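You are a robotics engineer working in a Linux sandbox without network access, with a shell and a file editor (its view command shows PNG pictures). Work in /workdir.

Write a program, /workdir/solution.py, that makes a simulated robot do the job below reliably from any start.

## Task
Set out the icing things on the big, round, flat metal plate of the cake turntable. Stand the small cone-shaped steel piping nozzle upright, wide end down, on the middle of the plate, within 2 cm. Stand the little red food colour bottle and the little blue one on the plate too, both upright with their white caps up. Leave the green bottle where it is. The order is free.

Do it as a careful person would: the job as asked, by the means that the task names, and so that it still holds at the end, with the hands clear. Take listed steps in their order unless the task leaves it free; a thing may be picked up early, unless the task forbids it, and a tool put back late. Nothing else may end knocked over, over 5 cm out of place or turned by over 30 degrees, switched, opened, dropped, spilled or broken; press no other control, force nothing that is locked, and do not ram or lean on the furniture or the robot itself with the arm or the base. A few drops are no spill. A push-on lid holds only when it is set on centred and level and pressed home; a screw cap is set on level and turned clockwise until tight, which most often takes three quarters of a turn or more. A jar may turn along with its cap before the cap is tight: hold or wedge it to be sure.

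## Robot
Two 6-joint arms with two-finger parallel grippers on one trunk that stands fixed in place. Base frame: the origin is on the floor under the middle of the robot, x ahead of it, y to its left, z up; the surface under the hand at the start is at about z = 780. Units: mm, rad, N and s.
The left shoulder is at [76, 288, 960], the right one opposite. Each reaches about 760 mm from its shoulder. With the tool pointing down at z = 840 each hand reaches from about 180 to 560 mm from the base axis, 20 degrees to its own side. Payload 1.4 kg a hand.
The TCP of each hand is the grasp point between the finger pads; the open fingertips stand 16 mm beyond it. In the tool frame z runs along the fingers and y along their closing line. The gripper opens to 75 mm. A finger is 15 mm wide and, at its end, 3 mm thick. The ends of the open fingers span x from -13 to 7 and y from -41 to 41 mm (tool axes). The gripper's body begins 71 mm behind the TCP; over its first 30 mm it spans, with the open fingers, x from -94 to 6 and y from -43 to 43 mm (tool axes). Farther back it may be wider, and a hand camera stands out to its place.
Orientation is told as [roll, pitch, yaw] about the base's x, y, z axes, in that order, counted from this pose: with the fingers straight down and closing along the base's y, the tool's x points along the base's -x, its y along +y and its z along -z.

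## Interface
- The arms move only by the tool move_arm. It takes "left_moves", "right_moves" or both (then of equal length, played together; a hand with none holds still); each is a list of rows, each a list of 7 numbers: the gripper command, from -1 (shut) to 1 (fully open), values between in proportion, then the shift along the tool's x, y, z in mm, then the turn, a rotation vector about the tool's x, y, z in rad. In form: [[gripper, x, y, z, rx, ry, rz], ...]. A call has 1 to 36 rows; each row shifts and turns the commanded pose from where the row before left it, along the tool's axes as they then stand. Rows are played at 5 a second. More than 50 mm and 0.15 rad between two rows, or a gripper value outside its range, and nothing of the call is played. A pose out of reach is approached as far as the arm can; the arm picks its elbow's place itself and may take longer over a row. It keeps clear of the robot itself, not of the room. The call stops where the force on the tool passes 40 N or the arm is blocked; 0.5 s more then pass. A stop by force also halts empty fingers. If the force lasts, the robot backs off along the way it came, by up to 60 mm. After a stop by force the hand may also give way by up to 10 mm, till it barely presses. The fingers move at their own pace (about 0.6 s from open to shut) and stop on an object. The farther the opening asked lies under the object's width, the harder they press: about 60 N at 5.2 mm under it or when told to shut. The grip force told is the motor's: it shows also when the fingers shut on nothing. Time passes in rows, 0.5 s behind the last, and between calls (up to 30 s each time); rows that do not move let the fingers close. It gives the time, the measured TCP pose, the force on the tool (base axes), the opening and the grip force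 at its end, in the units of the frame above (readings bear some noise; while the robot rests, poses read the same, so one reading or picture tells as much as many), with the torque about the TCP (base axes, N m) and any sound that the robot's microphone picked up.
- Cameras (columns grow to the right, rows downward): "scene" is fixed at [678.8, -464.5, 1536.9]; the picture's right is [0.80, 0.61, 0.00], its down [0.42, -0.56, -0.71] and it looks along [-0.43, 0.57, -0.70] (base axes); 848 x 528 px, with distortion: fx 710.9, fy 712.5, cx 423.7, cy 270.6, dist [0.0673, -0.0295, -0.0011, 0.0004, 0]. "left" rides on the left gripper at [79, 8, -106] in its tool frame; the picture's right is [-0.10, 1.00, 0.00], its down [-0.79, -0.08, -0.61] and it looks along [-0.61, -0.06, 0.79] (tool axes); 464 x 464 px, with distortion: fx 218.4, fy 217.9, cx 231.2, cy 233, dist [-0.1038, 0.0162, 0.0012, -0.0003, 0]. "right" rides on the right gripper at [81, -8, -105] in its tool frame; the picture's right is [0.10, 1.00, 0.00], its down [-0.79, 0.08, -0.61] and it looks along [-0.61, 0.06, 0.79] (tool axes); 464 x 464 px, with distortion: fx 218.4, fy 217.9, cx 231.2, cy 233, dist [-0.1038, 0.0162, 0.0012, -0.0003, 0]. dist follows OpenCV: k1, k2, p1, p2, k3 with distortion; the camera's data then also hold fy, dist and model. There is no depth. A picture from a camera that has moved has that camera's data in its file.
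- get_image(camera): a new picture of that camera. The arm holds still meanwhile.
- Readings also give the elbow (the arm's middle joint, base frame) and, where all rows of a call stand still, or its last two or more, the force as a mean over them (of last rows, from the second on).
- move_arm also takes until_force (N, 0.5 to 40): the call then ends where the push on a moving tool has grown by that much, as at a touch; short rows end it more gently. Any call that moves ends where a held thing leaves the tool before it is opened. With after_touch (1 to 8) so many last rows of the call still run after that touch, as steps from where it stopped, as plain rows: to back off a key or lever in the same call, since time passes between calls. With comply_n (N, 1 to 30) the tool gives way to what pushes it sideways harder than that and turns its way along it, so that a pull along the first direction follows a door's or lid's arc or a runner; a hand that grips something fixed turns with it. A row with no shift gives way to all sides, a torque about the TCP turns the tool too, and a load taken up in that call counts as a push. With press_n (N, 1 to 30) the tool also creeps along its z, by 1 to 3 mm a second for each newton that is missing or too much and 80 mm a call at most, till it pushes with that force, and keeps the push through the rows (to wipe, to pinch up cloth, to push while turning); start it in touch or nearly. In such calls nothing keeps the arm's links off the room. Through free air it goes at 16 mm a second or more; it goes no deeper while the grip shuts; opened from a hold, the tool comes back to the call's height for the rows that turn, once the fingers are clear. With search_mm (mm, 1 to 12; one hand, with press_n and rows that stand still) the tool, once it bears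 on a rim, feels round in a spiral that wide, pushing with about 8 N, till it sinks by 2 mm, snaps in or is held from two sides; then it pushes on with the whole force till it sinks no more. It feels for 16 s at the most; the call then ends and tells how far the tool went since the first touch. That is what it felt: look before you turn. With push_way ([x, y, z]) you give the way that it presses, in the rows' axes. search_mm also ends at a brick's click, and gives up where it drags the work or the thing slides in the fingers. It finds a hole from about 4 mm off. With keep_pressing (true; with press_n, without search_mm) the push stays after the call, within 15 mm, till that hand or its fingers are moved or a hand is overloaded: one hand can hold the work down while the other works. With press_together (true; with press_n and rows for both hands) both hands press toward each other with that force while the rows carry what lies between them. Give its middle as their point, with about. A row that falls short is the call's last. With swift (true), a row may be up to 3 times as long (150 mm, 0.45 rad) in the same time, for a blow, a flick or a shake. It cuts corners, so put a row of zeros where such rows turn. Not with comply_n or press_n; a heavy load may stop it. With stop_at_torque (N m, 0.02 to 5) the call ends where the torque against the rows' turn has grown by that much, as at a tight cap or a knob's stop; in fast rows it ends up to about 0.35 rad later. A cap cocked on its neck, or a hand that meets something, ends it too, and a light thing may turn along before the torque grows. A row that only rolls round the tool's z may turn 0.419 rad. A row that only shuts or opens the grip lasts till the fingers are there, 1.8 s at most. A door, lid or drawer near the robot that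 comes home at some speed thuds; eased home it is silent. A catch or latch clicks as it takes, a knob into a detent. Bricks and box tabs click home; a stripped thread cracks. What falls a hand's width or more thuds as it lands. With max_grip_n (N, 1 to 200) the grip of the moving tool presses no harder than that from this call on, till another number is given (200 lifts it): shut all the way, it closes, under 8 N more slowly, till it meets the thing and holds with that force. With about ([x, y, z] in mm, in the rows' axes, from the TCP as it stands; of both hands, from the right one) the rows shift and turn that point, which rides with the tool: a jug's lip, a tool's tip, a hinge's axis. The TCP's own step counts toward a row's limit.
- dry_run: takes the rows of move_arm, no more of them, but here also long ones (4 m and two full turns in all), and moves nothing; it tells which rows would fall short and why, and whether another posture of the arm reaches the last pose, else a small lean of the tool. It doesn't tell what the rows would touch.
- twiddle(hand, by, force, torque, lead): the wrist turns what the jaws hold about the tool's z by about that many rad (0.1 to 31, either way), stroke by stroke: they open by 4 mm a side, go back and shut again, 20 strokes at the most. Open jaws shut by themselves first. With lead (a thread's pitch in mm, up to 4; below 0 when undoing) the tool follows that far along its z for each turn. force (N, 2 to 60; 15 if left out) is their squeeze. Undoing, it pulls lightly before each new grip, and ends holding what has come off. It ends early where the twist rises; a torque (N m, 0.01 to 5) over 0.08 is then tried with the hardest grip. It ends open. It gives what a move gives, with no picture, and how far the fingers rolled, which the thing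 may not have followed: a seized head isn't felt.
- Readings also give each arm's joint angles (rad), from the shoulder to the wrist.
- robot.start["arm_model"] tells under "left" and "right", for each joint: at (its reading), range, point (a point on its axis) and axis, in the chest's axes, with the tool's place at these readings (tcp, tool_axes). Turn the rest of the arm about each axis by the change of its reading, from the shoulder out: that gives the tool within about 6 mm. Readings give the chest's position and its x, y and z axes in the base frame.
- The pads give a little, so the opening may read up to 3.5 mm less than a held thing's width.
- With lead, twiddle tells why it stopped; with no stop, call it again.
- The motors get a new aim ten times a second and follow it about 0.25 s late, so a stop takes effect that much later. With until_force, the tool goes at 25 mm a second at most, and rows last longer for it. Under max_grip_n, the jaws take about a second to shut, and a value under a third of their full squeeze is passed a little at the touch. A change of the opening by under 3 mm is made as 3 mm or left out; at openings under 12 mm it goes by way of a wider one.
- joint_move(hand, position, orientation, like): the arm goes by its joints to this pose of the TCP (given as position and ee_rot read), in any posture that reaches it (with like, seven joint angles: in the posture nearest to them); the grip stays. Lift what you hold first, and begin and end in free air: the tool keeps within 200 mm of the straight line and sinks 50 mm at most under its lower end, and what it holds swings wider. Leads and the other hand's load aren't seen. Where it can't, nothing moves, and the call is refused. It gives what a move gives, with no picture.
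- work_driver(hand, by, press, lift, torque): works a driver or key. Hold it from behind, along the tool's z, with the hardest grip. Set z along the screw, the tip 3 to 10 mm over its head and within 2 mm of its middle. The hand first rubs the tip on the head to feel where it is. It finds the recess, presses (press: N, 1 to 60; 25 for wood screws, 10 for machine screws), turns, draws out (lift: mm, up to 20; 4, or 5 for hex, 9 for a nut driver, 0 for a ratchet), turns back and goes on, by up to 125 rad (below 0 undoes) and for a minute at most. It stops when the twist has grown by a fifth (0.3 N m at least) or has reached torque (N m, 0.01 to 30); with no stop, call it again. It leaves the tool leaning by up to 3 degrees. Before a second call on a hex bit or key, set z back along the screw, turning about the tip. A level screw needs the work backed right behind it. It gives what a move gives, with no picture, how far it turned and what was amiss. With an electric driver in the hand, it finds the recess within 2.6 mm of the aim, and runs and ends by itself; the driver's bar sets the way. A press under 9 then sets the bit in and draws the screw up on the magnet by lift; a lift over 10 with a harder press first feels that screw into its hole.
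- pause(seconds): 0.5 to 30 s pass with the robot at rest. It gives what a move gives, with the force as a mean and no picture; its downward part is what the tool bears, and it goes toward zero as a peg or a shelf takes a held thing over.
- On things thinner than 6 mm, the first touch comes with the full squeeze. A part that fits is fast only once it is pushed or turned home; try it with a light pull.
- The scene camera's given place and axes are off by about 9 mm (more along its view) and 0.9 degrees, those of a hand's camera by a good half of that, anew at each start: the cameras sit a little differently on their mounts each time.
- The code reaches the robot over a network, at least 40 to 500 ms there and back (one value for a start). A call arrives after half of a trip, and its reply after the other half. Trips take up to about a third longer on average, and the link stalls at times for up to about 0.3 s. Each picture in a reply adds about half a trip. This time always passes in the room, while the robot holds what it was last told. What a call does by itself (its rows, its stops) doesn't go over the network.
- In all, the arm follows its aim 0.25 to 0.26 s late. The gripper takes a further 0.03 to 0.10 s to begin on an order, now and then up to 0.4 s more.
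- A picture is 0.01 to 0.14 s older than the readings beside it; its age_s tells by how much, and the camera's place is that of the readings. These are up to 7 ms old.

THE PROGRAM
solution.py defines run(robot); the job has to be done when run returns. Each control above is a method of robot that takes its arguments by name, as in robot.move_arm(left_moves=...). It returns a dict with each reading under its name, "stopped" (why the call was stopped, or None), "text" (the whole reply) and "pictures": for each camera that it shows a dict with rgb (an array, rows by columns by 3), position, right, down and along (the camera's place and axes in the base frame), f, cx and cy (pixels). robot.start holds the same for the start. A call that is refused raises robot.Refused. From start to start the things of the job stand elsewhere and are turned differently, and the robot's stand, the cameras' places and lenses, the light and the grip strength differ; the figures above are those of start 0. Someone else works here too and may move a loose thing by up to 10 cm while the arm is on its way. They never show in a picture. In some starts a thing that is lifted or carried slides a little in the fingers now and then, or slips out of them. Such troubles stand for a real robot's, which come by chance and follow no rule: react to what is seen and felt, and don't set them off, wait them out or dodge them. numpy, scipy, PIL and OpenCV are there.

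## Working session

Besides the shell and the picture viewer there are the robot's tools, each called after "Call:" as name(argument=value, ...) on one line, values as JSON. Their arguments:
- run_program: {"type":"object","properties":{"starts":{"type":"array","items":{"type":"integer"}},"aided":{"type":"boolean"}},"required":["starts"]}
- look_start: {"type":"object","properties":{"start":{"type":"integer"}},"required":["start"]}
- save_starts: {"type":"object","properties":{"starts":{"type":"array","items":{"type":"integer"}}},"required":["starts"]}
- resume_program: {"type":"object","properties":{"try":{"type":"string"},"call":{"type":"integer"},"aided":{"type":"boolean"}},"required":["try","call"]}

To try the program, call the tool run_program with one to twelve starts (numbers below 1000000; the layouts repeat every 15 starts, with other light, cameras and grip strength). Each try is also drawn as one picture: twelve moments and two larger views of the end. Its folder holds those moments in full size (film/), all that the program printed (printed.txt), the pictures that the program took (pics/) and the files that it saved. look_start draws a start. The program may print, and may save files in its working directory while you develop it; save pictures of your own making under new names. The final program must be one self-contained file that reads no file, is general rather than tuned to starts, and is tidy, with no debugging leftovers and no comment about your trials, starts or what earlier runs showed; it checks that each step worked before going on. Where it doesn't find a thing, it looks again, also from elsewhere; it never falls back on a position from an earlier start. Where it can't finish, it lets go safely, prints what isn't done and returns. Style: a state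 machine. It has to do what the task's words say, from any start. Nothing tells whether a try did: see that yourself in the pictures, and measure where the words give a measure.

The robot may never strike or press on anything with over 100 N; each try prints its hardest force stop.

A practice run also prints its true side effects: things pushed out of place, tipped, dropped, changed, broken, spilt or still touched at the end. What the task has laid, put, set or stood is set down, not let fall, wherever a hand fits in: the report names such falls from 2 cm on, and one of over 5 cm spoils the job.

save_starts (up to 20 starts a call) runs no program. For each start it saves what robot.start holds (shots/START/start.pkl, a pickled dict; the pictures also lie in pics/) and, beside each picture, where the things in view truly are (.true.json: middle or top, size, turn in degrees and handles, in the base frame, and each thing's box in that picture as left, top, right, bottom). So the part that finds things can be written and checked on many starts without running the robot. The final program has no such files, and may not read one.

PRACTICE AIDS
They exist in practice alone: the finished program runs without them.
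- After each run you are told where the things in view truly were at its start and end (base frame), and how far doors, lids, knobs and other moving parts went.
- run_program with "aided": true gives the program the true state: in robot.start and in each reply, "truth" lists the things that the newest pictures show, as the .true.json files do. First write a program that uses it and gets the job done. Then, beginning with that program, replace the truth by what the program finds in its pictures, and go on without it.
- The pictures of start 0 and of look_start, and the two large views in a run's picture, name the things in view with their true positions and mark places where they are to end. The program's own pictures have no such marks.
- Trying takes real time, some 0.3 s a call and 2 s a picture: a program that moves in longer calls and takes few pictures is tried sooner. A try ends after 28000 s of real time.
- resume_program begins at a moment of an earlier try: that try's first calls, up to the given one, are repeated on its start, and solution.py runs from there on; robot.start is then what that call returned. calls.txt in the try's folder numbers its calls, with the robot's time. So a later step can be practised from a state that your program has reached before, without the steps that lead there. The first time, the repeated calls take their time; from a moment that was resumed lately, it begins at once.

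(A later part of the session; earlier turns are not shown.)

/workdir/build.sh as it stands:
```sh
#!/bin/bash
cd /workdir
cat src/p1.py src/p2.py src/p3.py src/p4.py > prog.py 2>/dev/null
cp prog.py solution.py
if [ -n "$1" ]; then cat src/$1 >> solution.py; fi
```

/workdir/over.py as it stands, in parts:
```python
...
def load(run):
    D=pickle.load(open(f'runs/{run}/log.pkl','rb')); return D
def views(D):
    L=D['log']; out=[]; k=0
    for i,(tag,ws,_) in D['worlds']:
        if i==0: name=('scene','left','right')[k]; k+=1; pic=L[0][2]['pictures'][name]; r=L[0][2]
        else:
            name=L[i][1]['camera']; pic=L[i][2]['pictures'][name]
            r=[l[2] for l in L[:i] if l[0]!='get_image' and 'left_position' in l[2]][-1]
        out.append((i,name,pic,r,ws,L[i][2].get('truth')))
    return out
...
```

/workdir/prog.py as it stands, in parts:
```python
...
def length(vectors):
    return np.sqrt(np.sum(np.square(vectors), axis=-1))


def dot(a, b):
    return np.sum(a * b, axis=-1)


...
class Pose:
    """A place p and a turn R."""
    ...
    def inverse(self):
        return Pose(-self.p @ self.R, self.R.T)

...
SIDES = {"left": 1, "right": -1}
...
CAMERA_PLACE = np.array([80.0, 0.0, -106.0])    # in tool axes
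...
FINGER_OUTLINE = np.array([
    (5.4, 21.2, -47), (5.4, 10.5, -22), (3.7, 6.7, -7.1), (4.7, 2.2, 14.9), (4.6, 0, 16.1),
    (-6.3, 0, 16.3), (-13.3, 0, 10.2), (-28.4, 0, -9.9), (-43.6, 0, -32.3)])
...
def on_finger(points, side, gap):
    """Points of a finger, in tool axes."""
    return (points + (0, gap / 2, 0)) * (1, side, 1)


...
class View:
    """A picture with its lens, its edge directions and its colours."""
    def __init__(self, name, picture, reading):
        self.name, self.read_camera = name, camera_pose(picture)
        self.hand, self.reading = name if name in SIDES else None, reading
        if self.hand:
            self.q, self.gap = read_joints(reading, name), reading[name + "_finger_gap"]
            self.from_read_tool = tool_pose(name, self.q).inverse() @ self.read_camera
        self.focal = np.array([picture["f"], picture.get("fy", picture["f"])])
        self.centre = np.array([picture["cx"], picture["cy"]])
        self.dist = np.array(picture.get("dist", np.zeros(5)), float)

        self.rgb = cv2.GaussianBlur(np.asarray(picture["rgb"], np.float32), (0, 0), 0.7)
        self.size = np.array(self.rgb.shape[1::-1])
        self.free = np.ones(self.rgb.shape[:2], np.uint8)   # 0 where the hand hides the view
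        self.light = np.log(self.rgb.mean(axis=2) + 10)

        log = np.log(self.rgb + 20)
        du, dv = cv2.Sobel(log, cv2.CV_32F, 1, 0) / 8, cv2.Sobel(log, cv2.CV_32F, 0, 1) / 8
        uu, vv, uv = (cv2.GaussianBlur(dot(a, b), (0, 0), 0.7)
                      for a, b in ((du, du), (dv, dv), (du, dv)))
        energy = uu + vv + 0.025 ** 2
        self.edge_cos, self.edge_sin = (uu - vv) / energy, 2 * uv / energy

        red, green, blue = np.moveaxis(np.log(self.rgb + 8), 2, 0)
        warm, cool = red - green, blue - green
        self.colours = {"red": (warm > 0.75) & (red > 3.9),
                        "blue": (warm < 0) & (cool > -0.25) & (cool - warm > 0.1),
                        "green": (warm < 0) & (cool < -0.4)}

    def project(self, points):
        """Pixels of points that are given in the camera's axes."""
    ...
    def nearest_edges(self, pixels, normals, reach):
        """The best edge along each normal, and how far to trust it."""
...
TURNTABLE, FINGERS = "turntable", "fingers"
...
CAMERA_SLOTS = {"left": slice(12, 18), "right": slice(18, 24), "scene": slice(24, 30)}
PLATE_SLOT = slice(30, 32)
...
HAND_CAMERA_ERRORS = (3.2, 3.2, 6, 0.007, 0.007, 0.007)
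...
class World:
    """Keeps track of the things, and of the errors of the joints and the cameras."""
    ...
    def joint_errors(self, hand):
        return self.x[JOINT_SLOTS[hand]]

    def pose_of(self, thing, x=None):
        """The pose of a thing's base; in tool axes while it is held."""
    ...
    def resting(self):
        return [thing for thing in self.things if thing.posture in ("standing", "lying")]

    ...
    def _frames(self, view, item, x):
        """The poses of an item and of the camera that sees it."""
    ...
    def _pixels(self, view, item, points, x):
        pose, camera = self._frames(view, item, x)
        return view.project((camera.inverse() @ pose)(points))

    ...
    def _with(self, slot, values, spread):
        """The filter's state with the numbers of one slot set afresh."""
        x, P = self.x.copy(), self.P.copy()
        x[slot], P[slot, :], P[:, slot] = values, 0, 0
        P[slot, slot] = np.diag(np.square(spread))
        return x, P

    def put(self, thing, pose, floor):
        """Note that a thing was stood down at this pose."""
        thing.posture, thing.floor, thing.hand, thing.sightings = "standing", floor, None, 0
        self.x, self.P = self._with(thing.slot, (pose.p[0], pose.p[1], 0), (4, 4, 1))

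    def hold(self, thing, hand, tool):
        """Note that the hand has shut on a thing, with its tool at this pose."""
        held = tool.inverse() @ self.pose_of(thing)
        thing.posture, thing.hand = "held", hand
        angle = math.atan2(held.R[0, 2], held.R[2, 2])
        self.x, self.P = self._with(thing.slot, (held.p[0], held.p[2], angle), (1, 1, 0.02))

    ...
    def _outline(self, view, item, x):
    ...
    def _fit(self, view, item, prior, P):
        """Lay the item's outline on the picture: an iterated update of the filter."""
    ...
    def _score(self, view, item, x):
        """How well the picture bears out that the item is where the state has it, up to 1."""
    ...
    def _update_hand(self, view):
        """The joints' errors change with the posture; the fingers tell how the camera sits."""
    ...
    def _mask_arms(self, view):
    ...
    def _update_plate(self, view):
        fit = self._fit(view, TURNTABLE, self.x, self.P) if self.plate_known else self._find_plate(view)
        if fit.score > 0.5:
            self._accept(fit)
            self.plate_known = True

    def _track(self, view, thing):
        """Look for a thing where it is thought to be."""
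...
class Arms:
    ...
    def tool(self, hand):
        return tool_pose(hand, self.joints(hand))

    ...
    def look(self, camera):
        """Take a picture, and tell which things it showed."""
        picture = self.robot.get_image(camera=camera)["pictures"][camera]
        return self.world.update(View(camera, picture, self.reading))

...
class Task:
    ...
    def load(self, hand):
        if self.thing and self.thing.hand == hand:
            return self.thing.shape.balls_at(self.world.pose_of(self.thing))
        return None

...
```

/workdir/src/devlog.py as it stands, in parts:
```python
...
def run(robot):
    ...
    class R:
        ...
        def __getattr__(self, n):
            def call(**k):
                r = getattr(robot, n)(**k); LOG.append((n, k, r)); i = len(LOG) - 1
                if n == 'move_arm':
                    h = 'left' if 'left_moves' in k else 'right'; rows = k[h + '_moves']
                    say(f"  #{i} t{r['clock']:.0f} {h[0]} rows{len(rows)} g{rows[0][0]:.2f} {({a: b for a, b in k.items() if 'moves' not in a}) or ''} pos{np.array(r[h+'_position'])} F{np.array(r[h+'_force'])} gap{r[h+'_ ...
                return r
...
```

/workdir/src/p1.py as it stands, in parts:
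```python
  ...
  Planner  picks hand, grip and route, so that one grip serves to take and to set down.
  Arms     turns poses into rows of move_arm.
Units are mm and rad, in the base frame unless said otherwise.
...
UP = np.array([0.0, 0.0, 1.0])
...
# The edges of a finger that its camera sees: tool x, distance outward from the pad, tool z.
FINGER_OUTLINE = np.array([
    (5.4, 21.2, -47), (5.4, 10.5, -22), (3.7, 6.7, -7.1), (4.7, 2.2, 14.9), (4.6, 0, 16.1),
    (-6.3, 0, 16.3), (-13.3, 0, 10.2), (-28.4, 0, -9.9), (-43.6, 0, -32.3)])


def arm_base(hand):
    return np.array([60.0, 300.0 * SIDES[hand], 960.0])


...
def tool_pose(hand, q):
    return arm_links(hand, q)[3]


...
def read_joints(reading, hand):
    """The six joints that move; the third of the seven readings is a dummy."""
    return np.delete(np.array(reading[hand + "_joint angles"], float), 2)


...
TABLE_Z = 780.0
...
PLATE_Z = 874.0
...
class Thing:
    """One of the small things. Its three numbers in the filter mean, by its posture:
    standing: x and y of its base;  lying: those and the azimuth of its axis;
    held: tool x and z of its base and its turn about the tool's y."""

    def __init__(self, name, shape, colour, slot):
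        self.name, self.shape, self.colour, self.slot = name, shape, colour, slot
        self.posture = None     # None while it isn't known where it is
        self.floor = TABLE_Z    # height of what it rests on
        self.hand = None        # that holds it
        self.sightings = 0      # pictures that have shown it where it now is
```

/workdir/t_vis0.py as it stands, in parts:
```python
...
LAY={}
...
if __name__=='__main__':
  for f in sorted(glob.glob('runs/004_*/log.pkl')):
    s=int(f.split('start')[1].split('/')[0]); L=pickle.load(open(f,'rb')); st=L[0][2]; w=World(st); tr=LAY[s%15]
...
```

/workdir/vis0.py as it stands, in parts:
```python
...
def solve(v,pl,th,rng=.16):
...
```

Call:
run_program(starts=[3,5], aided=true)

```text
start 3: the program ran to its end; ended at 195 s after 114 calls; force stops 0; side effects: none; picture: runs/009_start3/film.png
truly, at the start (base frame, mm): piping nozzle middle [452.0, -61.0, 801.0], turned -49.0 degrees; cake turntable plate top top [597.0, 100.0, 874.0], turned 90.0 degrees; food colour bottle middle [343.0, -1.0, 817.0], turned 108.0 degrees; food colour bottle middle [546.0, -125.0, 817.0], turned -7.0 degrees; cake turntable plate middle [597.0, 100.0, 868.0], turned to -0.0 degrees (shut 0.0, open 360.0); cake turntable middle [597.0, 100.0, 820.0], turned -90.0 degrees; oil dish middle [420.0, -460.0, 798.0], turned 90.0 degrees
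truly, at the end (base frame, mm): piping nozzle middle [591.0, 104.0, 895.0], turned -17.0 degrees; cake turntable plate top top [597.0, 100.0, 874.0], turned 90.0 degrees; food colour bottle middle [537.0, 131.0, 911.0], turned 131.0 degrees; food colour bottle middle [565.0, 43.0, 911.0], turned 9.0 degrees; oil dish middle [420.0, -460.0, 798.0], turned 90.0 degrees; dumpling wrapper press middle [545.0, 500.0, 808.0], turned -90.0 degrees; small baking tin middle [640.0, -460.0, 787.0], turned 90.0 degrees; dumpling wrapper press lever middle [691.0, 500.0, 948.0], turned to 100.0 degrees (shut 0.0, open 100.0)
truly, parts that move: cake turntable plate turns from 0 (shut) to 360 (open) degrees: -0 at the start, -0 to 0.3 on the way, 0.3 at the end; dumpling wrapper press lever turns from 0 (shut) to 100 (open) degrees: 100 at the start, 100 to 100 on the way, 100 at the end
states 36 calls 115 pics 39 real 465

start 5: the program ran to its end; ended at 217 s after 124 calls; force stops 0; side effects: none; picture: runs/009_start5/film.png
truly, at the start (base frame, mm): piping nozzle middle [367.0, -29.0, 801.0], turned 81.0 degrees; cake turntable plate top top [520.0, 154.0, 874.0], turned 90.0 degrees; food colour bottle middle [317.0, -34.0, 817.0], turned -138.0 degrees; food colour bottle middle [516.0, -110.0, 817.0], turned -92.0 degrees; oil dish middle [420.0, -460.0, 798.0], turned 90.0 degrees; cake turntable plate middle [520.0, 154.0, 868.0], turned to -0.0 degrees (shut 0.0, open 360.0); cake turntable middle [520.0, 154.0, 820.0], turned -90.0 degrees; dumpling wrapper press middle [545.0, 500.0, 808.0], turned -90.0 degrees; small baking tin middle [640.0, -460.0, 787.0], turned 90.0 degrees; dumpling wrapper press lever middle [691.0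, 500.0, 948.0], turned to 100.0 degrees (shut 0.0, open 100.0); food colour bottle middle [700.0, -86.0, 817.0], turned 90.0 degrees; pastry brush middle [800.0, -300.0, 785.0], turned 90.0 degrees
truly, at the end (base frame, mm): piping nozzle middle [522.0, 155.0, 895.0], turned 76.0 degrees; cake turntable plate top top [520.0, 154.0, 874.0], turned 90.0 degrees; food colour bottle middle [465.0, 187.0, 911.0], turned -108.0 degrees; food colour bottle middle [486.0, 94.0, 911.0], turned -68.0 degrees; oil dish middle [420.0, -460.0, 798.0], turned 90.0 degrees; dumpling wrapper press middle [545.0, 500.0, 808.0], turned -90.0 degrees; cake turntable plate middle [520.0, 154.0, 868.0], turned to 0.1 degrees (shut 0.0, open 360.0); cake turntable middle [520.0, 154.0, 820.0], turned -90.0 degrees; small baking tin middle [640.0, -460.0, 787.0], turned 90.0 degrees; dumpling wrapper press lever middle [691.0, 500.0, 948.0], turned to 100.0 degrees (shut 0.0, open 100.0)
truly, parts that move: cake turntable plate turns from 0 (shut) to 360 (open) degrees: -0 at the start, -0 to 0.1 on the way, 0.1 at the end; dumpling wrapper press lever turns from 0 (shut) to 100 (open) degrees: 100 at the start, 100 to 100 on the way, 100 at the end; table drawer eight slides from 0 (shut) to 270 (open) mm: 0 at the start, 0 to 0 on the way, 0 at the end; table drawer seven slides from 0 (shut) to 270 (open) mm: 0 at the start, 0 to 0 on the way, 0 at the end; table drawer nine slides from 0 (shut) to 270 (open) mm: 0 at the start, 0 to 0 on the way, 0 at the end
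not done: the piping nozzle doesn't stand in its place
states 44 calls 125 pics 43 real 516
```

```bash
cd /workdir && cat > show.py <<'E'
import sys,re
# compact view of dev.txt
lo=int(sys.argv[2]) if len(sys.argv)>2 else 0; hi=int(sys.argv[3]) if len(sys.argv)>3 else 9999; n=0; out=[]
for l in open(f'runs/{sys.argv[1]}/dev.txt'):
    l=l.rstrip(); m=re.match(r'\s+#(\d+)',l)
    if m: n=int(m.group(1))
    if not lo<=n<=hi: continue
    l=re.sub(r' +',' ',l).replace('[ ','[').replace(' ]',']').replace(' tilt0','').replace(' 0.]',']')
    l=re.sub(r'plate\[[^\]]*\] ','',l); l=re.sub(r'\| gre[^|]*','',l); l=re.sub(r' gf\S+','',l); l=re.sub(r' \d+\.\ds ',' ',l)
    l=re.sub(r'(\d{3})\.\d?',r'\1',l)
    if l.startswith(' miss'): out[-1]+=l.split(' lag')[0] if len(sys.argv)<5 else l
    else: out.append(l)
print('\n'.join(out))
E
python3 show.py 009_start5 0 75
```

```text
 #0 LOOK scene [0.85, 0.78, 0.71, 0.79] err[0.2 10.2] | red+1 st [317 -26.2] err[0.2 7.8] | blu+1 st [517 -101] err[1.7 8.5] | pip+1 st [368 -21.4] err[1. 7.6 0.5]
 #0 LOOK left [0.96, 0.82] err[7. 5.1] 
 #0 LOOK right [0.95, 0.75, 0.77] err[7.5 5.5] | blu+2 st [522 -106] err[6.1 3.8] 
SURVEY
 #1 t5 r rows11 g1.00 pos[277 -403 1008] F[-0.9 1. -1.5] gap75.1 miss [0.2 -0.1 -0.1]
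 #2 t8 l rows13 g1.00 pos[242 101 904] F[3.6 -3.3 2.2] gap75.1 miss [-1.3 -1.9 2.3]
 #3 LOOK left [0.79, 0.85, 0.68, 0.69, 0.86] err[14.6 0.5] | red+2 st [328 -31.9] err[11.9 2.1] | blu+3 st [527 -110] err[11.4 -0.5] | pip+2 st [379 -27.6] err[12.5 1.4 0.5]
SURVEY
CHOOSE
 plan piping nozzle left h27 op46 pitch 0.30 spin 354 -> [0. 0.] yaw 348
APPROACH piping nozzle
 #4 t14 l rows11 g1.00 pos[353 -17.2 892] F[-4.9 6.6 -1.6] gap75.1 miss [-3.5 1.6 -0.5]
 #5 LOOK left [0.95, 0.85, 0.64, 0.71, 0.62, 0.96] err[14.9 -1.1] | red+3 st [330 -33.9] err[13.1 0.1] | blu+4 st [528 -112] err[12. -2.1] | pip+3 st [380 -29.2] err[13.1 -0.2 0.5]
 #6 t16 l rows6 g0.23 pos[359 -15.2 853] F[1.7 -1.7 2.3] gap46.1 miss [-0.2 1.3 -0.9]
ALIGN piping nozzle
 #7 LOOK left [0.79, 0.68, 0.7] err[14.7 -1.2] | red+4 st [330 -33.9] err[13.1 0.1] | pip+4 st [380 -29.3] err[13.1 -0.3 0.5]
 #8 t18 l rows4 g0.23 pos[366 -15.2 825] F[-4.7 3.5 1.5] gap46.1 miss [-1.8 1.3 -3.9]
 #9 t19 l rows1 g0.23 pos[366 -14.9 826] F[-4.1 4. -0.6] gap46.1 miss [-1.7 1.3 -2.8]
 #10 t20 l rows1 g0.23 pos[369 -17.7 827] F[-0.3 0. -0.9] gap46.1 miss [1.2 -0.9 -2.2]
 #11 LOOK left [0.79, 0.72, 0.75] err[14.8 -1.2] | red+5 st [330 -34.] err[13.1 0.] | pip+5 st [380 -29.3] err[13.2 -0.3 0.5]
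 #12 t21 l rows2 g0.23 pos[375 -20.5 813] F[0.6 -3.2 0.8] gap46.1 miss [2. -3. 0.9]
 #13 t22 l rows1 g0.23 pos[374 -18.2 811] F[0.7 -0.6 0.6] gap46.1 miss [1. -0.8 -0.4]
 #14 LOOK left [0.82, 0.7, 0.7] err[15. -1.2] | red+6 st [330 -34.] err[13.1 -0.] | pip+6 st [380 -29.4] err[13.1 -0.4 0.5]
GRASP piping nozzle
 #15 t25 l rows2 g-1.00 {'max_grip_n': 20} pos[372 -17.7 811] F[-1.3 1.8] gap18.0
 #16 t26 l rows2 g-1.00 pos[371 -15.4 823] F[-0.8 -0.3 -2.4] gap18.0 miss [-1.6 3.1 -2.7]
 #17 t27 l rows1 g-1.00 pos[373 -19.1 827] F[-0.1 0.1 -0.7] gap18.0 miss [0.9 -1.4 1.7]
CARRY piping nozzle
 #18 LOOK left [0.78, 0.76, 0.89] err[14.9 -1.2] | red+7 st [330 -34.2] err[13.1 -0.2] | pip+7 he [5.4 32.1 -162] err[11.7 -0.8 -0.6] tilt1
 #19 t32 l rows20 g-1.00 pos[518 164 962] F[-3.3 0.3 -1.5] gap18.0 miss [-2.8 1.6 -7.2]
 #20 LOOK left [0.72, 0.73, 0.83, 0.93] err[15.9 -1.8] | blu+5 st [528 -112] err[12.6 -2.6] | pip+8 he [5.4 31.9 -162] err[13.9 -1. -1.2] tilt1
SET_DOWN piping nozzle
 #21 t35 l rows6 g-1.00 pos[519 159 918] F[-8.2 2.6 -3.5] gap18.0 miss [-3.9 -1.6 -2.2]
 #22 t36 l rows1 g-1.00 pos[523 161 922] F[-2. -0.1 -0.7] gap18.0 miss [0.6 0.4 2.5]
 #23 LOOK left [0.81, 0.81, 0.84, 0.85] err[16.1 -1.9] | blu+6 st [528 -112] err[12.7 -2.8] | pip+9 he [5.5 31.6 -163] err[15.1 -2.2 2.] tilt1
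 #24 t37 l rows2 g-1.00 pos[523 161 907] F[5.8 -2.6 2.8] gap18.0 miss [-0.1 2.2 -3.2]
 #25 t38 l rows1 g-1.00 pos[520 159 906] F[0.5 0.9 0.1] gap18.0 miss [-2.6 -0.5 -4.4]
 #26 t39 l rows1 g-1.00 pos[524 161 908] F[-0.8 0.5 -2.6] gap18.0 miss [1.5 1.3 -2.1]
 #27 t40 l rows1 g-1.00 pos[524 159 912] F[-2.7 1.4 -2.4] gap18.0 miss [0.9 -1.1 2.6]
 #28 t41 l rows13 g-1.00 {'until_force': 3} pos[523 159 911] F[6.7 -1. 1.1] gap18.0 STOP stopped in row 1 (left hand): the force on the tool changed by as much as was asked; the commanded pose now lies on the row's line, as far along as the tool got miss [-0.3 -0.7 24.2]
RELEASE piping nozzle
 #29 t42 l rows2 g0.23 {'max_grip_n': 20} pos[523 159 908] F[3.9 -0.6 0.5] gap46.1
 #30 LOOK left [0.82, 0.77, 0.84, 0.86] err[16.2 -2.1] | blu+7 st [528 -112] err[12.6 -2.9] | pip+1 st [538 151] err[16.5 -3.2 0.5]
 #31 t44 l rows6 g0.23 pos[508 159 957] F[2.7 0.3 -0.6] gap46.1 miss [-0.6 -0.8 3.1]
 #32 LOOK left [0.81, 0.8, 0.85, 0.75] err[16.2 -2.1] | blu+8 st [528 -113] err[12.6 -3.] | pip+2 st [538 152] err[16.5 -2.9 0.5]
SURVEY piping nozzle
CHOOSE piping nozzle
 plan red bottle left h28 op56 pitch 0.30 spin 306 -> [-58.9 34.] yaw 336
APPROACH red bottle
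 #33 t51 l rows13 g0.23 pos[316 -13.7 898] F[5. -3.8 0.6] gap46.1 miss [-0.5 -2.5 -1.4]
 #34 LOOK left [0.85, 0.69, 0.76, 0.86] err[16.5 -2.3] | red+8 st [330 -34.4] err[13.8 -0.4] | blu+9 st [528 -113] err[12.8 -3.1] 
 #35 t54 l rows6 g0.49 pos[316 -14.1 856] F[-0.7 -1. 1.9] gap56.0 miss [0.8 -2.6 -0.9]
ALIGN red bottle
 #36 LOOK left [0.93, 0.74, 0.87] err[16.5 -2.3] | red+9 st [330 -34.3] err[13.8 -0.3] 
 #37 t56 l rows4 g0.49 pos[320 -17.4 828] F[-0.5 0. 1.6] gap56.0 miss [-0.8 0.3 -2.6]
 #38 LOOK left [0.8, 0.83] err[16.5 -2.2] | red+10 st [330 -34.3] err[13.8 -0.3] 
 #39 t58 l rows2 g0.49 pos[325 -24.8 813] F[-1.2 3.4 1.] gap56.0 miss [1. -2.8 0.3]
 #40 t59 l rows1 g0.49 pos[325 -20.7 813] F[4.4 -4.9 -1.1] gap56.0 miss [1.3 1.5 -0.4]
 #41 t60 l rows1 g0.49 pos[323 -21.7 812] F[4.1 -3.5 -0.3] gap56.0 miss [-0.9 0.9 -1.3]
 #42 LOOK left [0.84, 0.82] err[16.5 -2.2] | red+11 st [330 -34.3] err[13.8 -0.3] 
 #43 t61 l rows1 g0.49 pos[322 -22.8 814] F[-1.6 1.2 -1.7] gap56.0 miss [-0.6 1. -0.2]
 #44 LOOK left [0.82, 0.84] err[16.5 -2.2] | red+12 st [330 -34.3] err[13.8 -0.3] 
GRASP red bottle
 #45 t65 l rows2 g-1.00 {'max_grip_n': 20} pos[322 -24.5 815] F[0.1 0.4 -0.1] gap24.9
 #46 t66 l rows2 g-1.00 pos[322 -24. 828] F[-0.1 0.3 -4.2] gap24.9 miss [0.6 0.8 -0.7]
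CARRY red bottle
 #47 LOOK left [0.81, 0.71, 0.82] err[16.6 -2.] | red+13 he [7.3 34.6 -165] err[13.4 2.7 0.6] | blu+10 st [528 -112] err[12.7 -2.7] 
 #48 t72 l rows21 g-1.00 pos[465 188 971] F[-2.8 -0.2 -1.9] gap24.9 miss [-2. -1. -2.7]
 #49 LOOK left [0.73, 0.84, 0.75] err[16.5 -1.9] | red+14 he [7.5 34.1 -165] err[12.7 0.5 2.1] tilt2 | blu+11 st [528 -112] err[12.6 -2.7] | pip-0 None
SET_DOWN red bottle
 #50 t75 l rows6 g-1.00 pos[467 193 923] F[0. -1.1 0.3] gap24.9 miss [0.6 0.8 -2.4]
 #51 LOOK left [0.77, 0.89, 0.78] err[16.4 -2.] | red+15 he [7.6 33.8 -166] err[12.8 0.3 2.3] tilt3 | blu+12 st [528 -112] err[12.6 -2.8] | pip-0 None
 #52 t77 l rows2 g-1.00 pos[464 191 908] F[-8.4 2.3 -0.4] gap24.9 miss [-2.3 -0.1 -5.8]
 #53 t78 l rows1 g-1.00 pos[466 192 913] F[7.4 -2.1 0.3] gap24.9 miss [-0.2 0.6 -0.4]
 #54 t79 l rows12 g-1.00 {'until_force': 3} pos[467 192 912] F[1.6 -1.2 0.9] gap24.9 STOP stopped in row 1 (left hand): the force on the tool changed by as much as was asked; the commanded pose now lies on the row's line, as far along as the tool got miss [0.5 0.5 21.6]
RELEASE red bottle
 #55 t80 l rows2 g0.49 {'max_grip_n': 20} pos[467 191 910] F[4. -0.7 0.6] gap56.0
 #56 LOOK left [0.82, 0.89, 0.77] err[16.4 -1.9] | red+1 st [481 185] err[16.2 -1.5] | blu+13 st [528 -112] err[12.6 -2.8] | pip-0 None
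 #57 t83 l rows6 g0.49 pos[454 196 956] F[-0.3 -0.6 -2.] gap56.0 miss [-2.6 0.1 0.2]
 #58 LOOK left [0.81, 0.85, 0.81] err[16.4 -1.9] | red+2 st [481 185] err[16.2 -1.5] | blu+14 st [528 -112] err[12.6 -2.8] | pip-0 None
SURVEY red bottle
 #59 t88 l rows15 g0.49 pos[264 393 1008] F[3.7 0. 2.3] gap56.0 miss [-6. -1.6 -1.8]
 #60 t92 r rows19 g1.00 pos[445 -97.4 901] F[-1.5 -1.9 1.2] gap75.1 miss [1.8 -2.2 -3.7]
 #61 LOOK right [0.86, 0.69, 0.71, 0.73, 0.93] err[15.9 -3.4] | red+3 st [480 184] err[15.8 -2.8] | blu+15 st [527 -114] err[11.8 -4.4] | pip-0 None
SURVEY red bottle
 #62 t98 r rows18 g1.00 pos[280 -394 1009] F[2.5 -0.3 0.6] gap75.1 miss [2.9 0.3 1.3]
 #63 t100 l rows9 g0.49 pos[328 305 910] F[0.8 1.5 1.6] gap56.0 miss [0.5 -1.1 -1.8]
 #64 LOOK left [0.82, 0.73] err[16.2 -3.9] | red-3 st [481 183] | blu+16 st [528 -114] err[12.1 -4.9] | pip-0 None
SURVEY red bottle
 #65 t103 l rows9 g0.49 pos[266 395 1005] F[0.1 -2.1 -2.5] gap56.0 miss [-2.9 -1.1 -0.8]
 #66 t109 r rows23 g1.00 pos[492 -14.4 938] F[-4.5 -4.5 -0.1] gap75.1 miss [3.4 -3.5 -1.5]
 #67 LOOK right [0.82, 0.64, 0.87, 0.74, 0.9, 0.57] err[16.2 -4.5] | red+4 st [481 183] err[16.2 -3.9] | blu+17 st [527 -115] err[11.8 -5.4] | pip+1 st [522 124] err[0.5 -30.6 0.5]
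SURVEY red bottle
 #68 t115 r rows23 g1.00 pos[279 -396 1011] F[-0.2 1.2 -0.9] gap75.1 miss [1.4 -1.8 1.2]
 #69 t119 l rows14 g0.49 pos[405 176 965] F[-2.7 1.2 0.2] gap56.0 miss [-2.7 -1.9 -2.2]
 #70 LOOK left [0.83, 0.7, 0.76, 0.79, 0.66] err[16.5 -4.5] | red+5 st [481 183] err[16.6 -3.9] | blu+18 st [528 -115] err[12.2 -5.4] | pip+1 st [539 150] err[17.4 -4.5 0.5]
SURVEY red bottle
 #71 t123 l rows14 g0.49 pos[269 396 1008] F[0.1 -1.6 -3.1] gap56.0 miss [-1.5 -0.5 1.8]
 #72 t128 r rows18 g1.00 pos[364 -64.6 915] F[-0.5 -0.3 0.9] gap75.1 miss [4.9 -1.4 -0.9]
 #73 LOOK right [0.84, 0.81, 0.76, 0.89, 0.67] err[16.4 -4.5] | red+6 st [481 183] err[16.6 -3.8] | blu+19 st [528 -115] err[12.1 -5.4] | pip+2 st [539 150] err[17.5 -4.5 0.5]
SURVEY red bottle
CHOOSE red bottle
 plan blue bottle right h38 op56 pitch 0.70 spin 24 -> [-34. -58.9] yaw 48
APPROACH blue bottle
 #74 t133 r rows8 g1.00 pos[491 -124 897] F[-3.5 -2.3 0.6] gap75.1 miss [3.6 -4.1 -3.8]
 #75 LOOK right [0.81, 0.79, 0.84, 0.92, 0.62] err[16.4 -4.6] | red+7 st [481 183] err[16.5 -4.] | blu+20 st [527 -115] err[11.9 -5.5] | pip+3 st [539 150] err[17.2 -4.5 0.5]
```

```bash
cd /workdir && python3 over.py 009_start5 32,49,58,61,67,70,73,75 1.6 4 110,60,350,330; python3 show.py 009_start5 76 200 | grep -v rows | cut -c1-220
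```

```text
ALIGN blue bottle
 #78 LOOK right [0.8, 0.6, 0.81, 0.64] err[16.4 -4.6] | red+8 st [481 183] err[16.5 -4.] | blu+21 st [527 -115] err[11.9 -5.4] | pip+4 st [539 150] err[17.3 -4.6 0.5]
 #80 LOOK right [0.92, 0.83, 0.66] err[16.4 -4.5] | blu+22 st [527 -115] err[11.9 -5.3] | pip+5 st [539 150] err[17.3 -4.5 0.5]
 #87 LOOK right [0.88, 0.84, 0.68] err[16.4 -4.5] | blu+23 st [527 -115] err[11.9 -5.2] | pip+6 st [539 150] err[17.3 -4.5 0.5]
GRASP blue bottle
CARRY blue bottle
 #90 LOOK right [0.87, 0.76, 0.85, 0.67] err[16.4 -4.4] | blu+24 he [22.8 36.7 -139] err[12.3 -5. 1.1] tilt1 | pip+7 st [539 150] err[17.3 -4.5 0.5]
 #92 LOOK right [0.71, 0.85, 0.77] err[16.5 -4.4] | red+9 st [481 183] err[16.6 -3.8] | blu+25 he [22.8 36.7 -139] err[15.7 -4.9 0.3] tilt1 | pip-0 None
SET_DOWN blue bottle
 #95 LOOK right [0.69, 0.85, 0.74] err[16.5 -4.4] | red+10 st [481 183] err[16.5 -3.8] | blu+26 he [22.7 36.8 -139] err[15.8 -4.5 1.4] | pip-0 None
RELEASE blue bottle
 #104 LOOK right [0.71, 0.84, 0.87] err[16.5 -4.4] | red+11 st [481 183] err[16.5 -3.8] | blu+1 st [501 89.] err[15.5 -5.] | pip-0 None
 #106 LOOK right [0.73, 0.82, 0.88] err[16.5 -4.5] | red+12 st [481 183] err[16.5 -3.9] | blu+2 st [501 89.1] err[15.8 -4.9] | pip-0 None
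SURVEY blue bottle
 #108 LOOK right [0.67, 0.81, 0.78, 0.89] err[16.5 -4.5] | red+13 st [481 183] err[16.6 -3.8] | blu+3 st [501 89.2] err[15.7 -4.8] | pip-0 None
SURVEY blue bottle
 #111 LOOK left [0.87, 0.6, 0.72, 0.61] err[16.5 -4.6] | red+14 st [481 183] err[16.5 -4.] | blu+4 st [501 89.1] err[15.7 -4.9] | pip-0 None
SURVEY blue bottle
 #114 LOOK right [0.73, 0.86, 0.89, 0.88] err[16.5 -4.5] | red+15 st [481 183] err[16.5 -4.] | blu+5 st [501 89.2] err[15.6 -4.8] | pip-0 None
SURVEY blue bottle
 #117 LOOK left [0.93, 0.56] err[16.4 -4.5] | red+1 st [288 -31.7] err? | blu-5 st [501 89.3] | pip-0 None
SURVEY blue bottle
SURVEY blue bottle
 #120 LOOK right [0.64, 0.82, 0.89, 0.77] err[16.4 -4.6] | red+1 st [480 181] err[15.8 -5.7] | blu+6 st [501 89.2] err[15.5 -4.8] | pip-0 None
SURVEY blue bottle
SURVEY blue bottle
SURVEY blue bottle
 #123 LOOK left [0.92] err[16.4 -4.6] | blu-6 st [501 89.2] | pip-0 None
SURVEY blue bottle
SURVEY blue bottle
SURVEY blue bottle
CHOOSE blue bottle
 plan blue bottle right h38 op56 pitch 0.70 spin 24 -> [-34. -58.9] yaw 48
FINISH blue bottle
```

View /workdir/v/o.png

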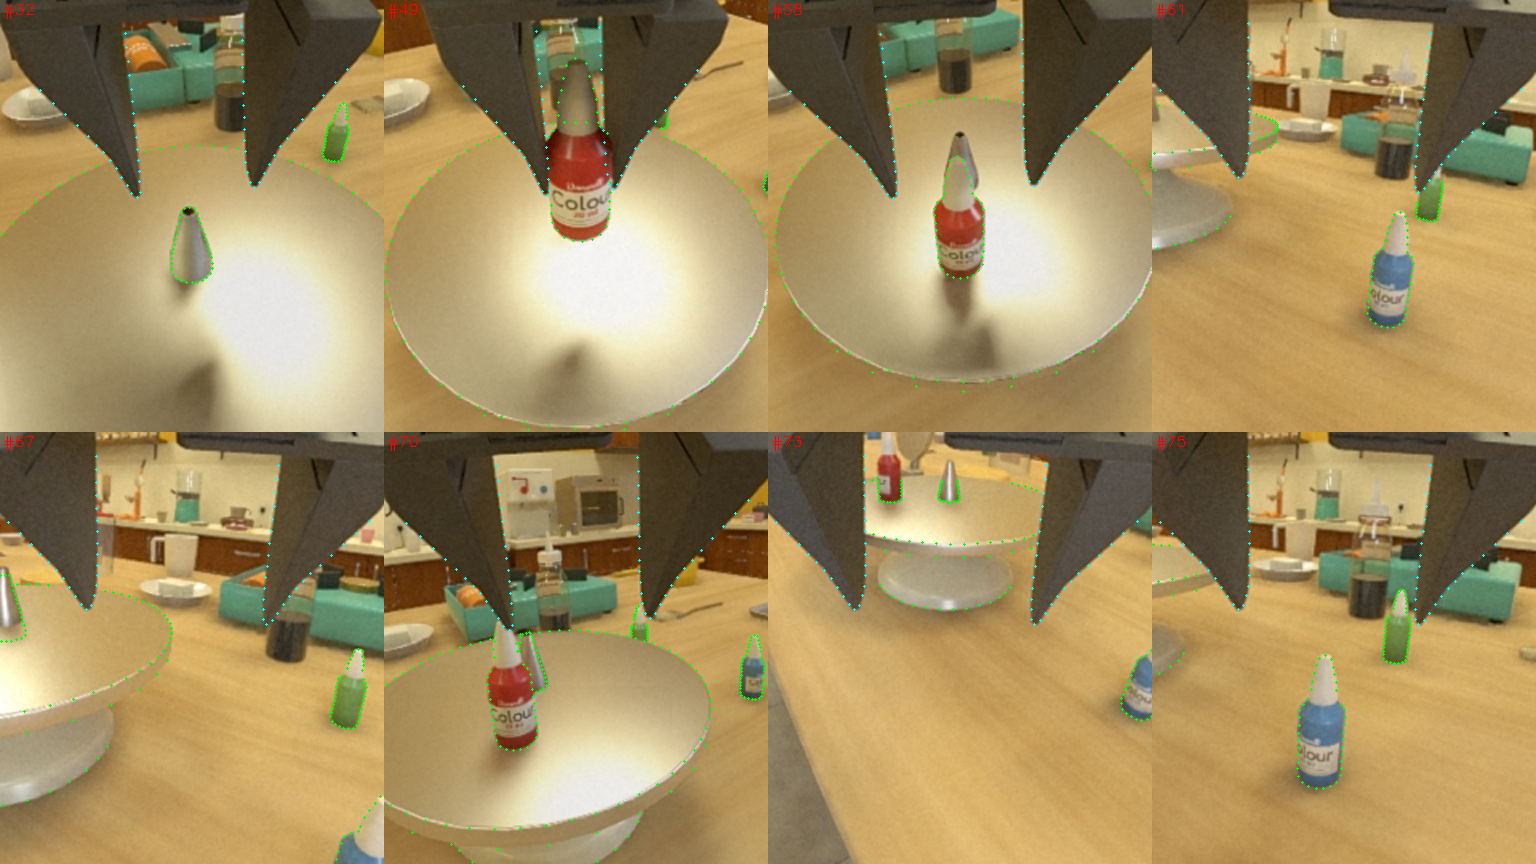

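```bash
cd /workdir && cat > fing1.py <<'E'
import pickle,prog
from prog import *
from scipy.optimize import least_squares
np.set_printoptions(suppress=True,linewidth=170,precision=2)
V=[]
for s in range(20):
    d=pickle.load(open(f'shots/{s}/start.pkl','rb'))
    for h in SIDES: V.append((World(d),View(h,d['pictures'][h],d)))
for s in (21,22,24,26,29):
    d=pickle.load(open(f'runs/004_start{s}/log.pkl','rb'))[0][2]
    for h in SIDES: V.append((World(d),View(h,d['pictures'][h],d)))
F0=FINGER_OUTLINE.copy()
NS=[math.ceil(length(b-a)/6) for a,b in zip(F0,F0[1:])]
def model(F,gap):
    X=[];T=[]
    for side in (1,-1):
        C=on_finger(F,side,gap)
        for a,b,n in zip(C,C[1:],NS):
            for k in range(n): X.append(a+(k+.5)/n*(b-a)); T.append(b-a)
    return np.array(X),np.array(T)
def pix(w,v,X,m):
    cam=w.mounts[v.hand]@Pose(m[:3],Rotation.from_rotvec(m[3:]).as_matrix())
    return v.project(cam.inverse()(X))
M=[];ok=[]
for w,v in V:
    f=w._fit(v,FINGERS,w.x,w.P); M.append(f.x[CAMERA_SLOTS[v.hand]]); ok.append(f.score)
M=np.array(M); ok=np.array(ok); print(ok.round(2)); good=ok>.7
print('before mean',M[good].mean(0)*[1,1,1,1e3,1e3,1e3],'std',M[good].std(0)*[1,1,1,1e3,1e3,1e3])
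V=[x for x,g in zip(V,good) if g]; M=M[good]; F=F0.copy()
eye=CAMERA_PLACE; S=np.array(HAND_CAMERA_ERRORS)
for it in range(2):
    obs=[]
    for (w,v),m in zip(V,M):
        X,T=model(F,v.gap); u=pix(w,v,X,m); way=pix(w,v,X+.01*T,m)-u; n=way[:,::-1]*(1,-1)/length(way)[:,None]
        e,t=v.nearest_edges(u,n,2); obs.append((e,n,t))
    prior=np.array([(6,21.2,-47),(6,10.5,-22),(6,6.7,-7.1),(6,2.7,15),(6,.5,16),(-7,.5,16),(-13,.5,10.5),(-28.4,.5,-9.9),(-43.6,.5,-32.3)])
    sig=np.array([(1,3,1),(1,3,2),(1,3,2),(1,2,1),(1,.7,1),(2,.7,.7),(1,.7,2),(3,.7,3),(3,.7,3)])
    def f(x):
        Fp=x[:27].reshape(9,3); Ms=x[27:].reshape(-1,6); X,_=model(Fp,75.1)
        o=[((Fp-prior)/sig).ravel()*2,(Ms).ravel(),Ms.mean(0)*20]
        for (w,v),m,(e,n,t) in zip(V,Ms,obs):
            r=t*dot(pix(w,v,X,m*S)-e,n); o.append(np.sign(r)*np.sqrt(np.log1p((r/.5)**2)))
        return np.concatenate(o)
    x=least_squares(f,np.r_[F.ravel(),(M/S).ravel()],max_nfev=12).x
    F=x[:27].reshape(9,3); M=x[27:].reshape(-1,6)*S
    print(F.round(1).tolist()); print('mean',M.mean(0)*[1,1,1,1e3,1e3,1e3],'std',M.std(0)*[1,1,1,1e3,1e3,1e3], 'L/R',M[::2].mean(0)[:3],M[1::2].mean(0)[:3])
    X,_=model(F,75.1); R=np.array([dot(pix(w,v,X,m)-e,n) for (w,v),m,(e,n,t) in zip(V,M,obs)]); print('med res',np.median(R,0).round(1),'mad',np.median(np.abs(R)))
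print(np.array([w.mounts[v.hand].p for w,v in V[:8]]))
E
OMP_NUM_THREADS=1 python3 fing1.py
```

```text
[0.97 0.95 0.94 0.96 0.96 0.98 0.92 0.97 0.96 0.95 0.96 0.95 0.94 0.96 0.98 0.98 0.97 0.98 0.98 0.97 0.96 0.97 0.97 0.94 0.96 0.96 0.97 0.97 0.97 0.97 0.96 0.95 0.97
 0.96 0.95 0.97 0.97 0.97 0.97 0.96 0.97 0.96 0.97 0.95 0.97 0.95 0.93 0.97 0.95 0.97]
before mean [-0.01  0.69  2.79 -0.63  1.03  1.28] std [2.85 2.5  6.29 2.92 2.77 4.88]
[[6.6, 21.5, -47.0], [6.4, 10.8, -21.2], [5.7, 7.3, -10.2], [5.8, 2.8, 14.9], [5.8, 0.2, 16.2], [-5.3, 0.2, 16.2], [-12.9, 0.1, 8.3], [-27.8, 0.7, -9.2], [-45.8, 1.7, -30.9]]
mean [0.03 0.01 0.21 0.   0.65 0.96] std [2.85 2.61 6.39 4.08 3.16 5.43] L/R [ 1.15 -0.26  0.34] [-1.08  0.29  0.09]
med res [ 0.1  0.   0.   0.1  0.   0.1 -0.1  0.1  0.1  0.1  0.  -0.   0.  -0.   0.1  0.1 -0.1 -0.1  0.1  0.2  0.1 -0.  -0.1  0.   0.   0.1  0.1  0.1  0.1  0.   0.   0.   0.
  0.2  0.1  0.   0.   0.   0.   0.  -0.  -0.   0.1  0.1  0.2 -0.1 -0.1 -0.   0.1  0.1  0.   0.1  0.1  0.1] mad 0.10394895612385929
[[6.4, 21.7, -47.0], [6.4, 11.0, -21.6], [5.7, 7.4, -10.7], [5.8, 2.8, 14.9], [5.8, 0.2, 16.2], [-5.2, 0.2, 16.2], [-13.0, 0.1, 8.0], [-27.5, 0.7, -8.7], [-45.1, 1.7, -30.1]]
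mean [ 0.04 -0.    0.2   0.01  0.63  0.93] std [2.84 2.61 6.39 4.   3.38 5.37] L/R [ 1.14 -0.28  0.34] [-1.07  0.28  0.06]
med res [ 0.1  0.1  0.   0.   0.1  0.   0.   0.   0.1  0.   0.   0.   0.   0.   0.1  0.1 -0.1 -0.1  0.2  0.2  0.1 -0.  -0.   0.   0.   0.1  0.1  0.1  0.1  0.   0.1  0.   0.1
  0.1  0.1  0.  -0.   0.   0.  -0.  -0.  -0.   0.   0.2  0.1 -0.1 -0.1 -0.   0.1  0.1  0.   0.1  0.1  0. ] mad 0.09655920271635464
[[  79.12    7.77 -107.28]
 [  80.79   -7.94 -105.41]
 [  79.16    7.95 -107.  ]
 [  79.59   -7.86 -105.94]
 [  79.19    7.47 -107.  ]
 [  79.4    -7.4  -106.51]
 [  79.44    7.9  -106.44]
 [  79.52   -7.97 -106.  ]]
```

```bash
cd /workdir && python3 - <<'E'
p=open('src/p1.py').read()
a=p.index('FINGER_OUTLINE = np.array(['); b=p.index('def arm_base')
p=p[:a]+'''FINGER_OUTLINE = np.array([
    (6.4, 21.7, -47), (6.4, 11, -21.6), (5.7, 7.4, -10.7), (5.8, 2.8, 14.9), (5.8, 0.2, 16.2),
    (-5.2, 0.2, 16.2), (-13, 0.1, 8), (-27.5, 0.7, -8.7), (-45.1, 1.7, -30.1)])


'''+p[b:]
open('src/p1.py','w').write(p)
E
./build.sh devlog.py
cat > replay.py <<'E'
import sys,pickle,time
from prog import *
np.set_printoptions(suppress=True,linewidth=200,precision=1)
def events(run):
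    """yields ('view',i,name,pic,reading,truth) / ('hold',hand,reading) / ('put',hand,reading)"""
    D=pickle.load(open(f'runs/{run}/log.pkl','rb'))
    if isinstance(D,list):
        st=D[0][2]
        for n in ('scene','left','right'): yield 'view',0,n,st['pictures'][n],st,st.get('truth')
        for i,(n,pic,r) in enumerate(D[1:]): yield 'view',i+1,n,pic,r,None
        return
    L=D['log']; r=st=L[0][2]; shut={'left':False,'right':False}
    for n in ('scene','left','right'): yield 'view',0,n,st['pictures'][n],st,st.get('truth')
    for i,(n,k,rep) in enumerate(L):
        if n=='get_image': yield 'view',i,k['camera'],rep['pictures'][k['camera']],r,rep.get('truth')
        elif n=='move_arm':
            h='left' if 'left_moves' in k else 'right'; g=k[h+'_moves'][-1][0]
            if g==-1 and not shut[h]: shut[h]=True; yield 'hold',i,h,rep
            elif g>-1 and shut[h]: shut[h]=False; yield 'put',i,h,r
            r=rep
        elif i and 'left_position' in rep: r=rep
def replay(run,on_view,stop_at_hold=False):
    w=None
    for e in events(run):
        if e[0]=='view':
            _,i,name,pic,r,truth=e
            w=w or World(r); on_view(w,i,View(name,pic,r),pic,truth)
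        else:
            if stop_at_hold: break
            _,i,h,r=e; tool=tool_pose(h,read_joints(r,h)+w.joint_errors(h))
            if e[0]=='hold':
                th=min(w.resting(),key=lambda t:length(w.pose_of(t).p-tool.p))
                if r[h+'_finger_gap']>5: w.hold(th,h,tool)
            else:
                for th in w.things:
                    if th.hand==h:
                        P=tool@w.pose_of(th); w.put(th,P,PLATE_Z if P.p[2]>850 else TABLE_Z)
    return w
E
cat > resid.py <<'E'
from replay import *
from t_vis0 import LAY
import collections,glob
R=collections.defaultdict(list)
def on_view(w,i,v,pic,truth):
    tr=LAY[S%15]
    if not w.plate_known:
        w.plate_known=True; w.x,w.P=w._with(PLATE_SLOT,tr['plate'],(.4,.4))
        for th,k in zip(w.things,('red','blue','green','nozzle')):
            th.posture='standing'; w.x,w.P=w._with(th.slot,(*tr[k],0),(.4,.4,1))
    if v.hand: w._update_hand(v)
    w._mask_arms(v); w._update_plate(v)
    seen=[th for th in w.things if w._track(v,th)]
    for it in [TURNTABLE]+seen:
        o=w._outline(v,it,w.x)
        if len(o.points)<10 or w._score(v,it,w.x)<.5: continue
        e,t=v.nearest_edges(o.pixels,o.normals,2.5); m=dot(e-o.pixels,o.normals)
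        pose,cam=w._frames(v,it,w.x); d=length(pose(o.points)-cam.p)
        rad=o.points*(1,1,0); rad/=length(rad)[:,None]
        sr=dot(w._pixels(v,it,o.points+rad,w.x)-o.pixels,o.normals); sz=dot(w._pixels(v,it,o.points+UP,w.x)-o.pixels,o.normals)
        for p,mm,tt,a,b,dd in zip(o.points,m,t,sr,sz,d):
            if tt>.5:
                key=('plate',round(p[2])) if it is TURNTABLE else (('bottle' if it.colour else 'nozzle'),0 if p[2]<.5 else 99 if p[2]>it.shape.profiles[-1][-1][1]-.5 else int(p[2]//6*6+3))
                R[key].append((mm,a,b,dd))
for f in sorted(glob.glob('runs/004_*'))+['runs/008_start3','runs/009_start5']:
    run=f[5:]; S=int(run.split('start')[1]); w=replay(run,on_view,True)
    print(run,np.degrees(w.x[:6]),np.degrees(w.x[6:12]),w.x[12:15],w.x[18:21],w.x[24:27])
for k in sorted(R):
    A=np.array(R[k]); out=f'{k} n{len(A)}'
    for lab,sel in (('near',A[:,3]<260),('far',A[:,3]>=260)):
        B=A[sel]
        if len(B)<8: continue
        wt=np.ones(len(B))
        for _ in range(5):
            H=B[:,1:3]; x=np.linalg.solve(H.T@(H*wt[:,None])+np.eye(2)*2,H.T@(wt*B[:,0])); wt=1/(1+((B[:,0]-H@x)/.4)**2)
        out+=f' | {lab} n{len(B)} dr {x[0]:.2f} dz {x[1]:.2f}'
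    print(out)
E
OMP_NUM_THREADS=1 python3 resid.py
```

```text
004_start15 [-0.3   0.46 -0.46  1.54  0.41  1.06] [ 0.3  -0.67  0.11  0.36  0.93  1.16] [ 0.11 -1.29 -3.76] [-3.66  5.03 -3.15] [-0.65  7.63 -4.64]
004_start16 [ 0.74 -1.86  1.15 -1.41  0.21 -1.75] [-0.13  0.58 -0.74  2.11  0.2   1.91] [ 0.17 -1.45  7.61] [-3.47 -0.42 14.71] [-0.1   2.26 -2.5 ]
004_start19 [ 0.62  1.33 -1.14  2.12  0.93  0.58] [-1.2   0.78 -0.19  1.73  0.08 -0.35] [ 2.3   2.67 -3.16] [-2.33 -1.13  0.28] [  3.44   7.95 -13.73]
004_start21 [ 0.12  1.34 -1.06  2.09  1.47  4.38] [-0.29 -1.42  0.96 -0.49 -2.09 -0.31] [  1.96  -2.06 -15.28] [-1.26  3.11 -5.69] [  2.09  -4.18 -27.07]
004_start22 [-0.41  0.25 -0.57  1.3   0.08  0.94] [-0.47  1.74 -2.28  3.37  0.05 -1.3 ] [-1.47 -2.34 11.53] [-3.48  1.37  5.25] [-0.72 10.15 -7.8 ]
004_start24 [ 0.12 -0.73 -0.11  0.59  0.06 -1.35] [-0.03 -0.37 -0.36  1.46  0.43  1.2 ] [-2.24 -0.4  -4.52] [-1.98 -4.09  1.48] [ -1.89  -5.69 -19.99]
004_start26 [-0.03  1.61 -1.62  2.53  1.5   0.14] [ 0.65  0.19 -0.31  0.94  1.64 -0.7 ] [ 4.19 -0.78  8.07] [ 1.49  1.38 -6.33] [-4.12  9.68  6.34]
004_start29 [-0.88  0.35 -0.1   1.61 -0.28  2.99] [-1.09  0.36 -0.21  1.45 -0.45  1.44] [-1.18 -0.8   8.86] [-2.2  -2.56 -2.61] [ -1.46  -2.39 -17.89]
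008_start3 [-0.29 -0.03  0.41 -0.23 -0.62 -4.12] [-1.04  0.71  0.25  1.24  0.46  3.83] [-0.67  5.92 -6.4 ] [-0.79 -0.24  8.8 ] [ 2.96 -2.36  5.45]
009_start5 [ 1.05 -0.29  0.84 -3.    0.01  0.86] [-0.46 -0.61  0.46 -0.45 -1.46 -1.07] [ 1.05 -1.68 -2.2 ] [-5.21 -2.75 -8.35] [-0.96  6.57 -4.12]
('bottle', 0) n635 | far n631 dr 0.21 dz 0.31
('bottle', 3) n334 | far n330 dr -0.33 dz -0.28
('bottle', 9) n200 | far n196 dr -0.23 dz 0.00
('bottle', 15) n207 | far n202 dr -0.30 dz 0.00
('bottle', 21) n219 | far n215 dr -0.29 dz 0.00
('bottle', 27) n208 | far n204 dr -0.14 dz 0.00
('bottle', 33) n218 | far n214 dr 0.09 dz -0.00
('bottle', 39) n206 | far n201 dr 0.06 dz -0.00
('bottle', 45) n651 | near n17 dr -0.00 dz -0.08 | far n634 dr -0.05 dz -0.08
('bottle', 51) n59 | far n58 dr 0.69 dz 0.04
('bottle', 57) n216 | far n211 dr 0.69 dz 0.04
('bottle', 63) n256 | near n9 dr 0.25 dz 0.07 | far n247 dr 0.46 dz 0.10
('bottle', 69) n179 | near n8 dr 0.20 dz 0.05 | far n171 dr 0.23 dz 0.05
('bottle', 75) n72 | far n70 dr 0.09 dz 0.02
('bottle', 99) n181 | near n8 dr -0.11 dz 0.06 | far n173 dr -0.14 dz 0.24
('nozzle', 0) n469 | near n37 dr 0.42 dz 0.07 | far n432 dr 0.28 dz 0.11
('nozzle', 3) n175 | near n17 dr 0.39 dz 0.07 | far n158 dr 0.44 dz 0.11
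('nozzle', 9) n106 | near n14 dr 0.54 dz 0.11 | far n92 dr 0.64 dz 0.13
('nozzle', 15) n117 | near n18 dr 0.47 dz 0.10 | far n99 dr 0.59 dz 0.12
('nozzle', 21) n115 | near n18 dr 0.46 dz 0.10 | far n97 dr 0.49 dz 0.10
('nozzle', 27) n108 | near n17 dr 0.25 dz 0.05 | far n91 dr 0.34 dz 0.07
('nozzle', 33) n117 | near n15 dr -0.01 dz -0.00 | far n102 dr 0.27 dz 0.06
('nozzle', 39) n106 | near n23 dr -0.06 dz -0.01 | far n83 dr -0.19 dz -0.04
('nozzle', 99) n146 | near n19 dr -0.08 dz -0.15 | far n127 dr -0.59 dz -0.08
('plate', 780) n443 | near n25 dr 0.06 dz 0.15 | far n418 dr -0.01 dz 0.23
('plate', 862) n527 | near n39 dr -0.40 dz 0.28 | far n488 dr -0.54 dz 0.40
('plate', 874) n2582 | near n89 dr 0.06 dz -0.08 | far n2493 dr -0.08 dz -0.28
```

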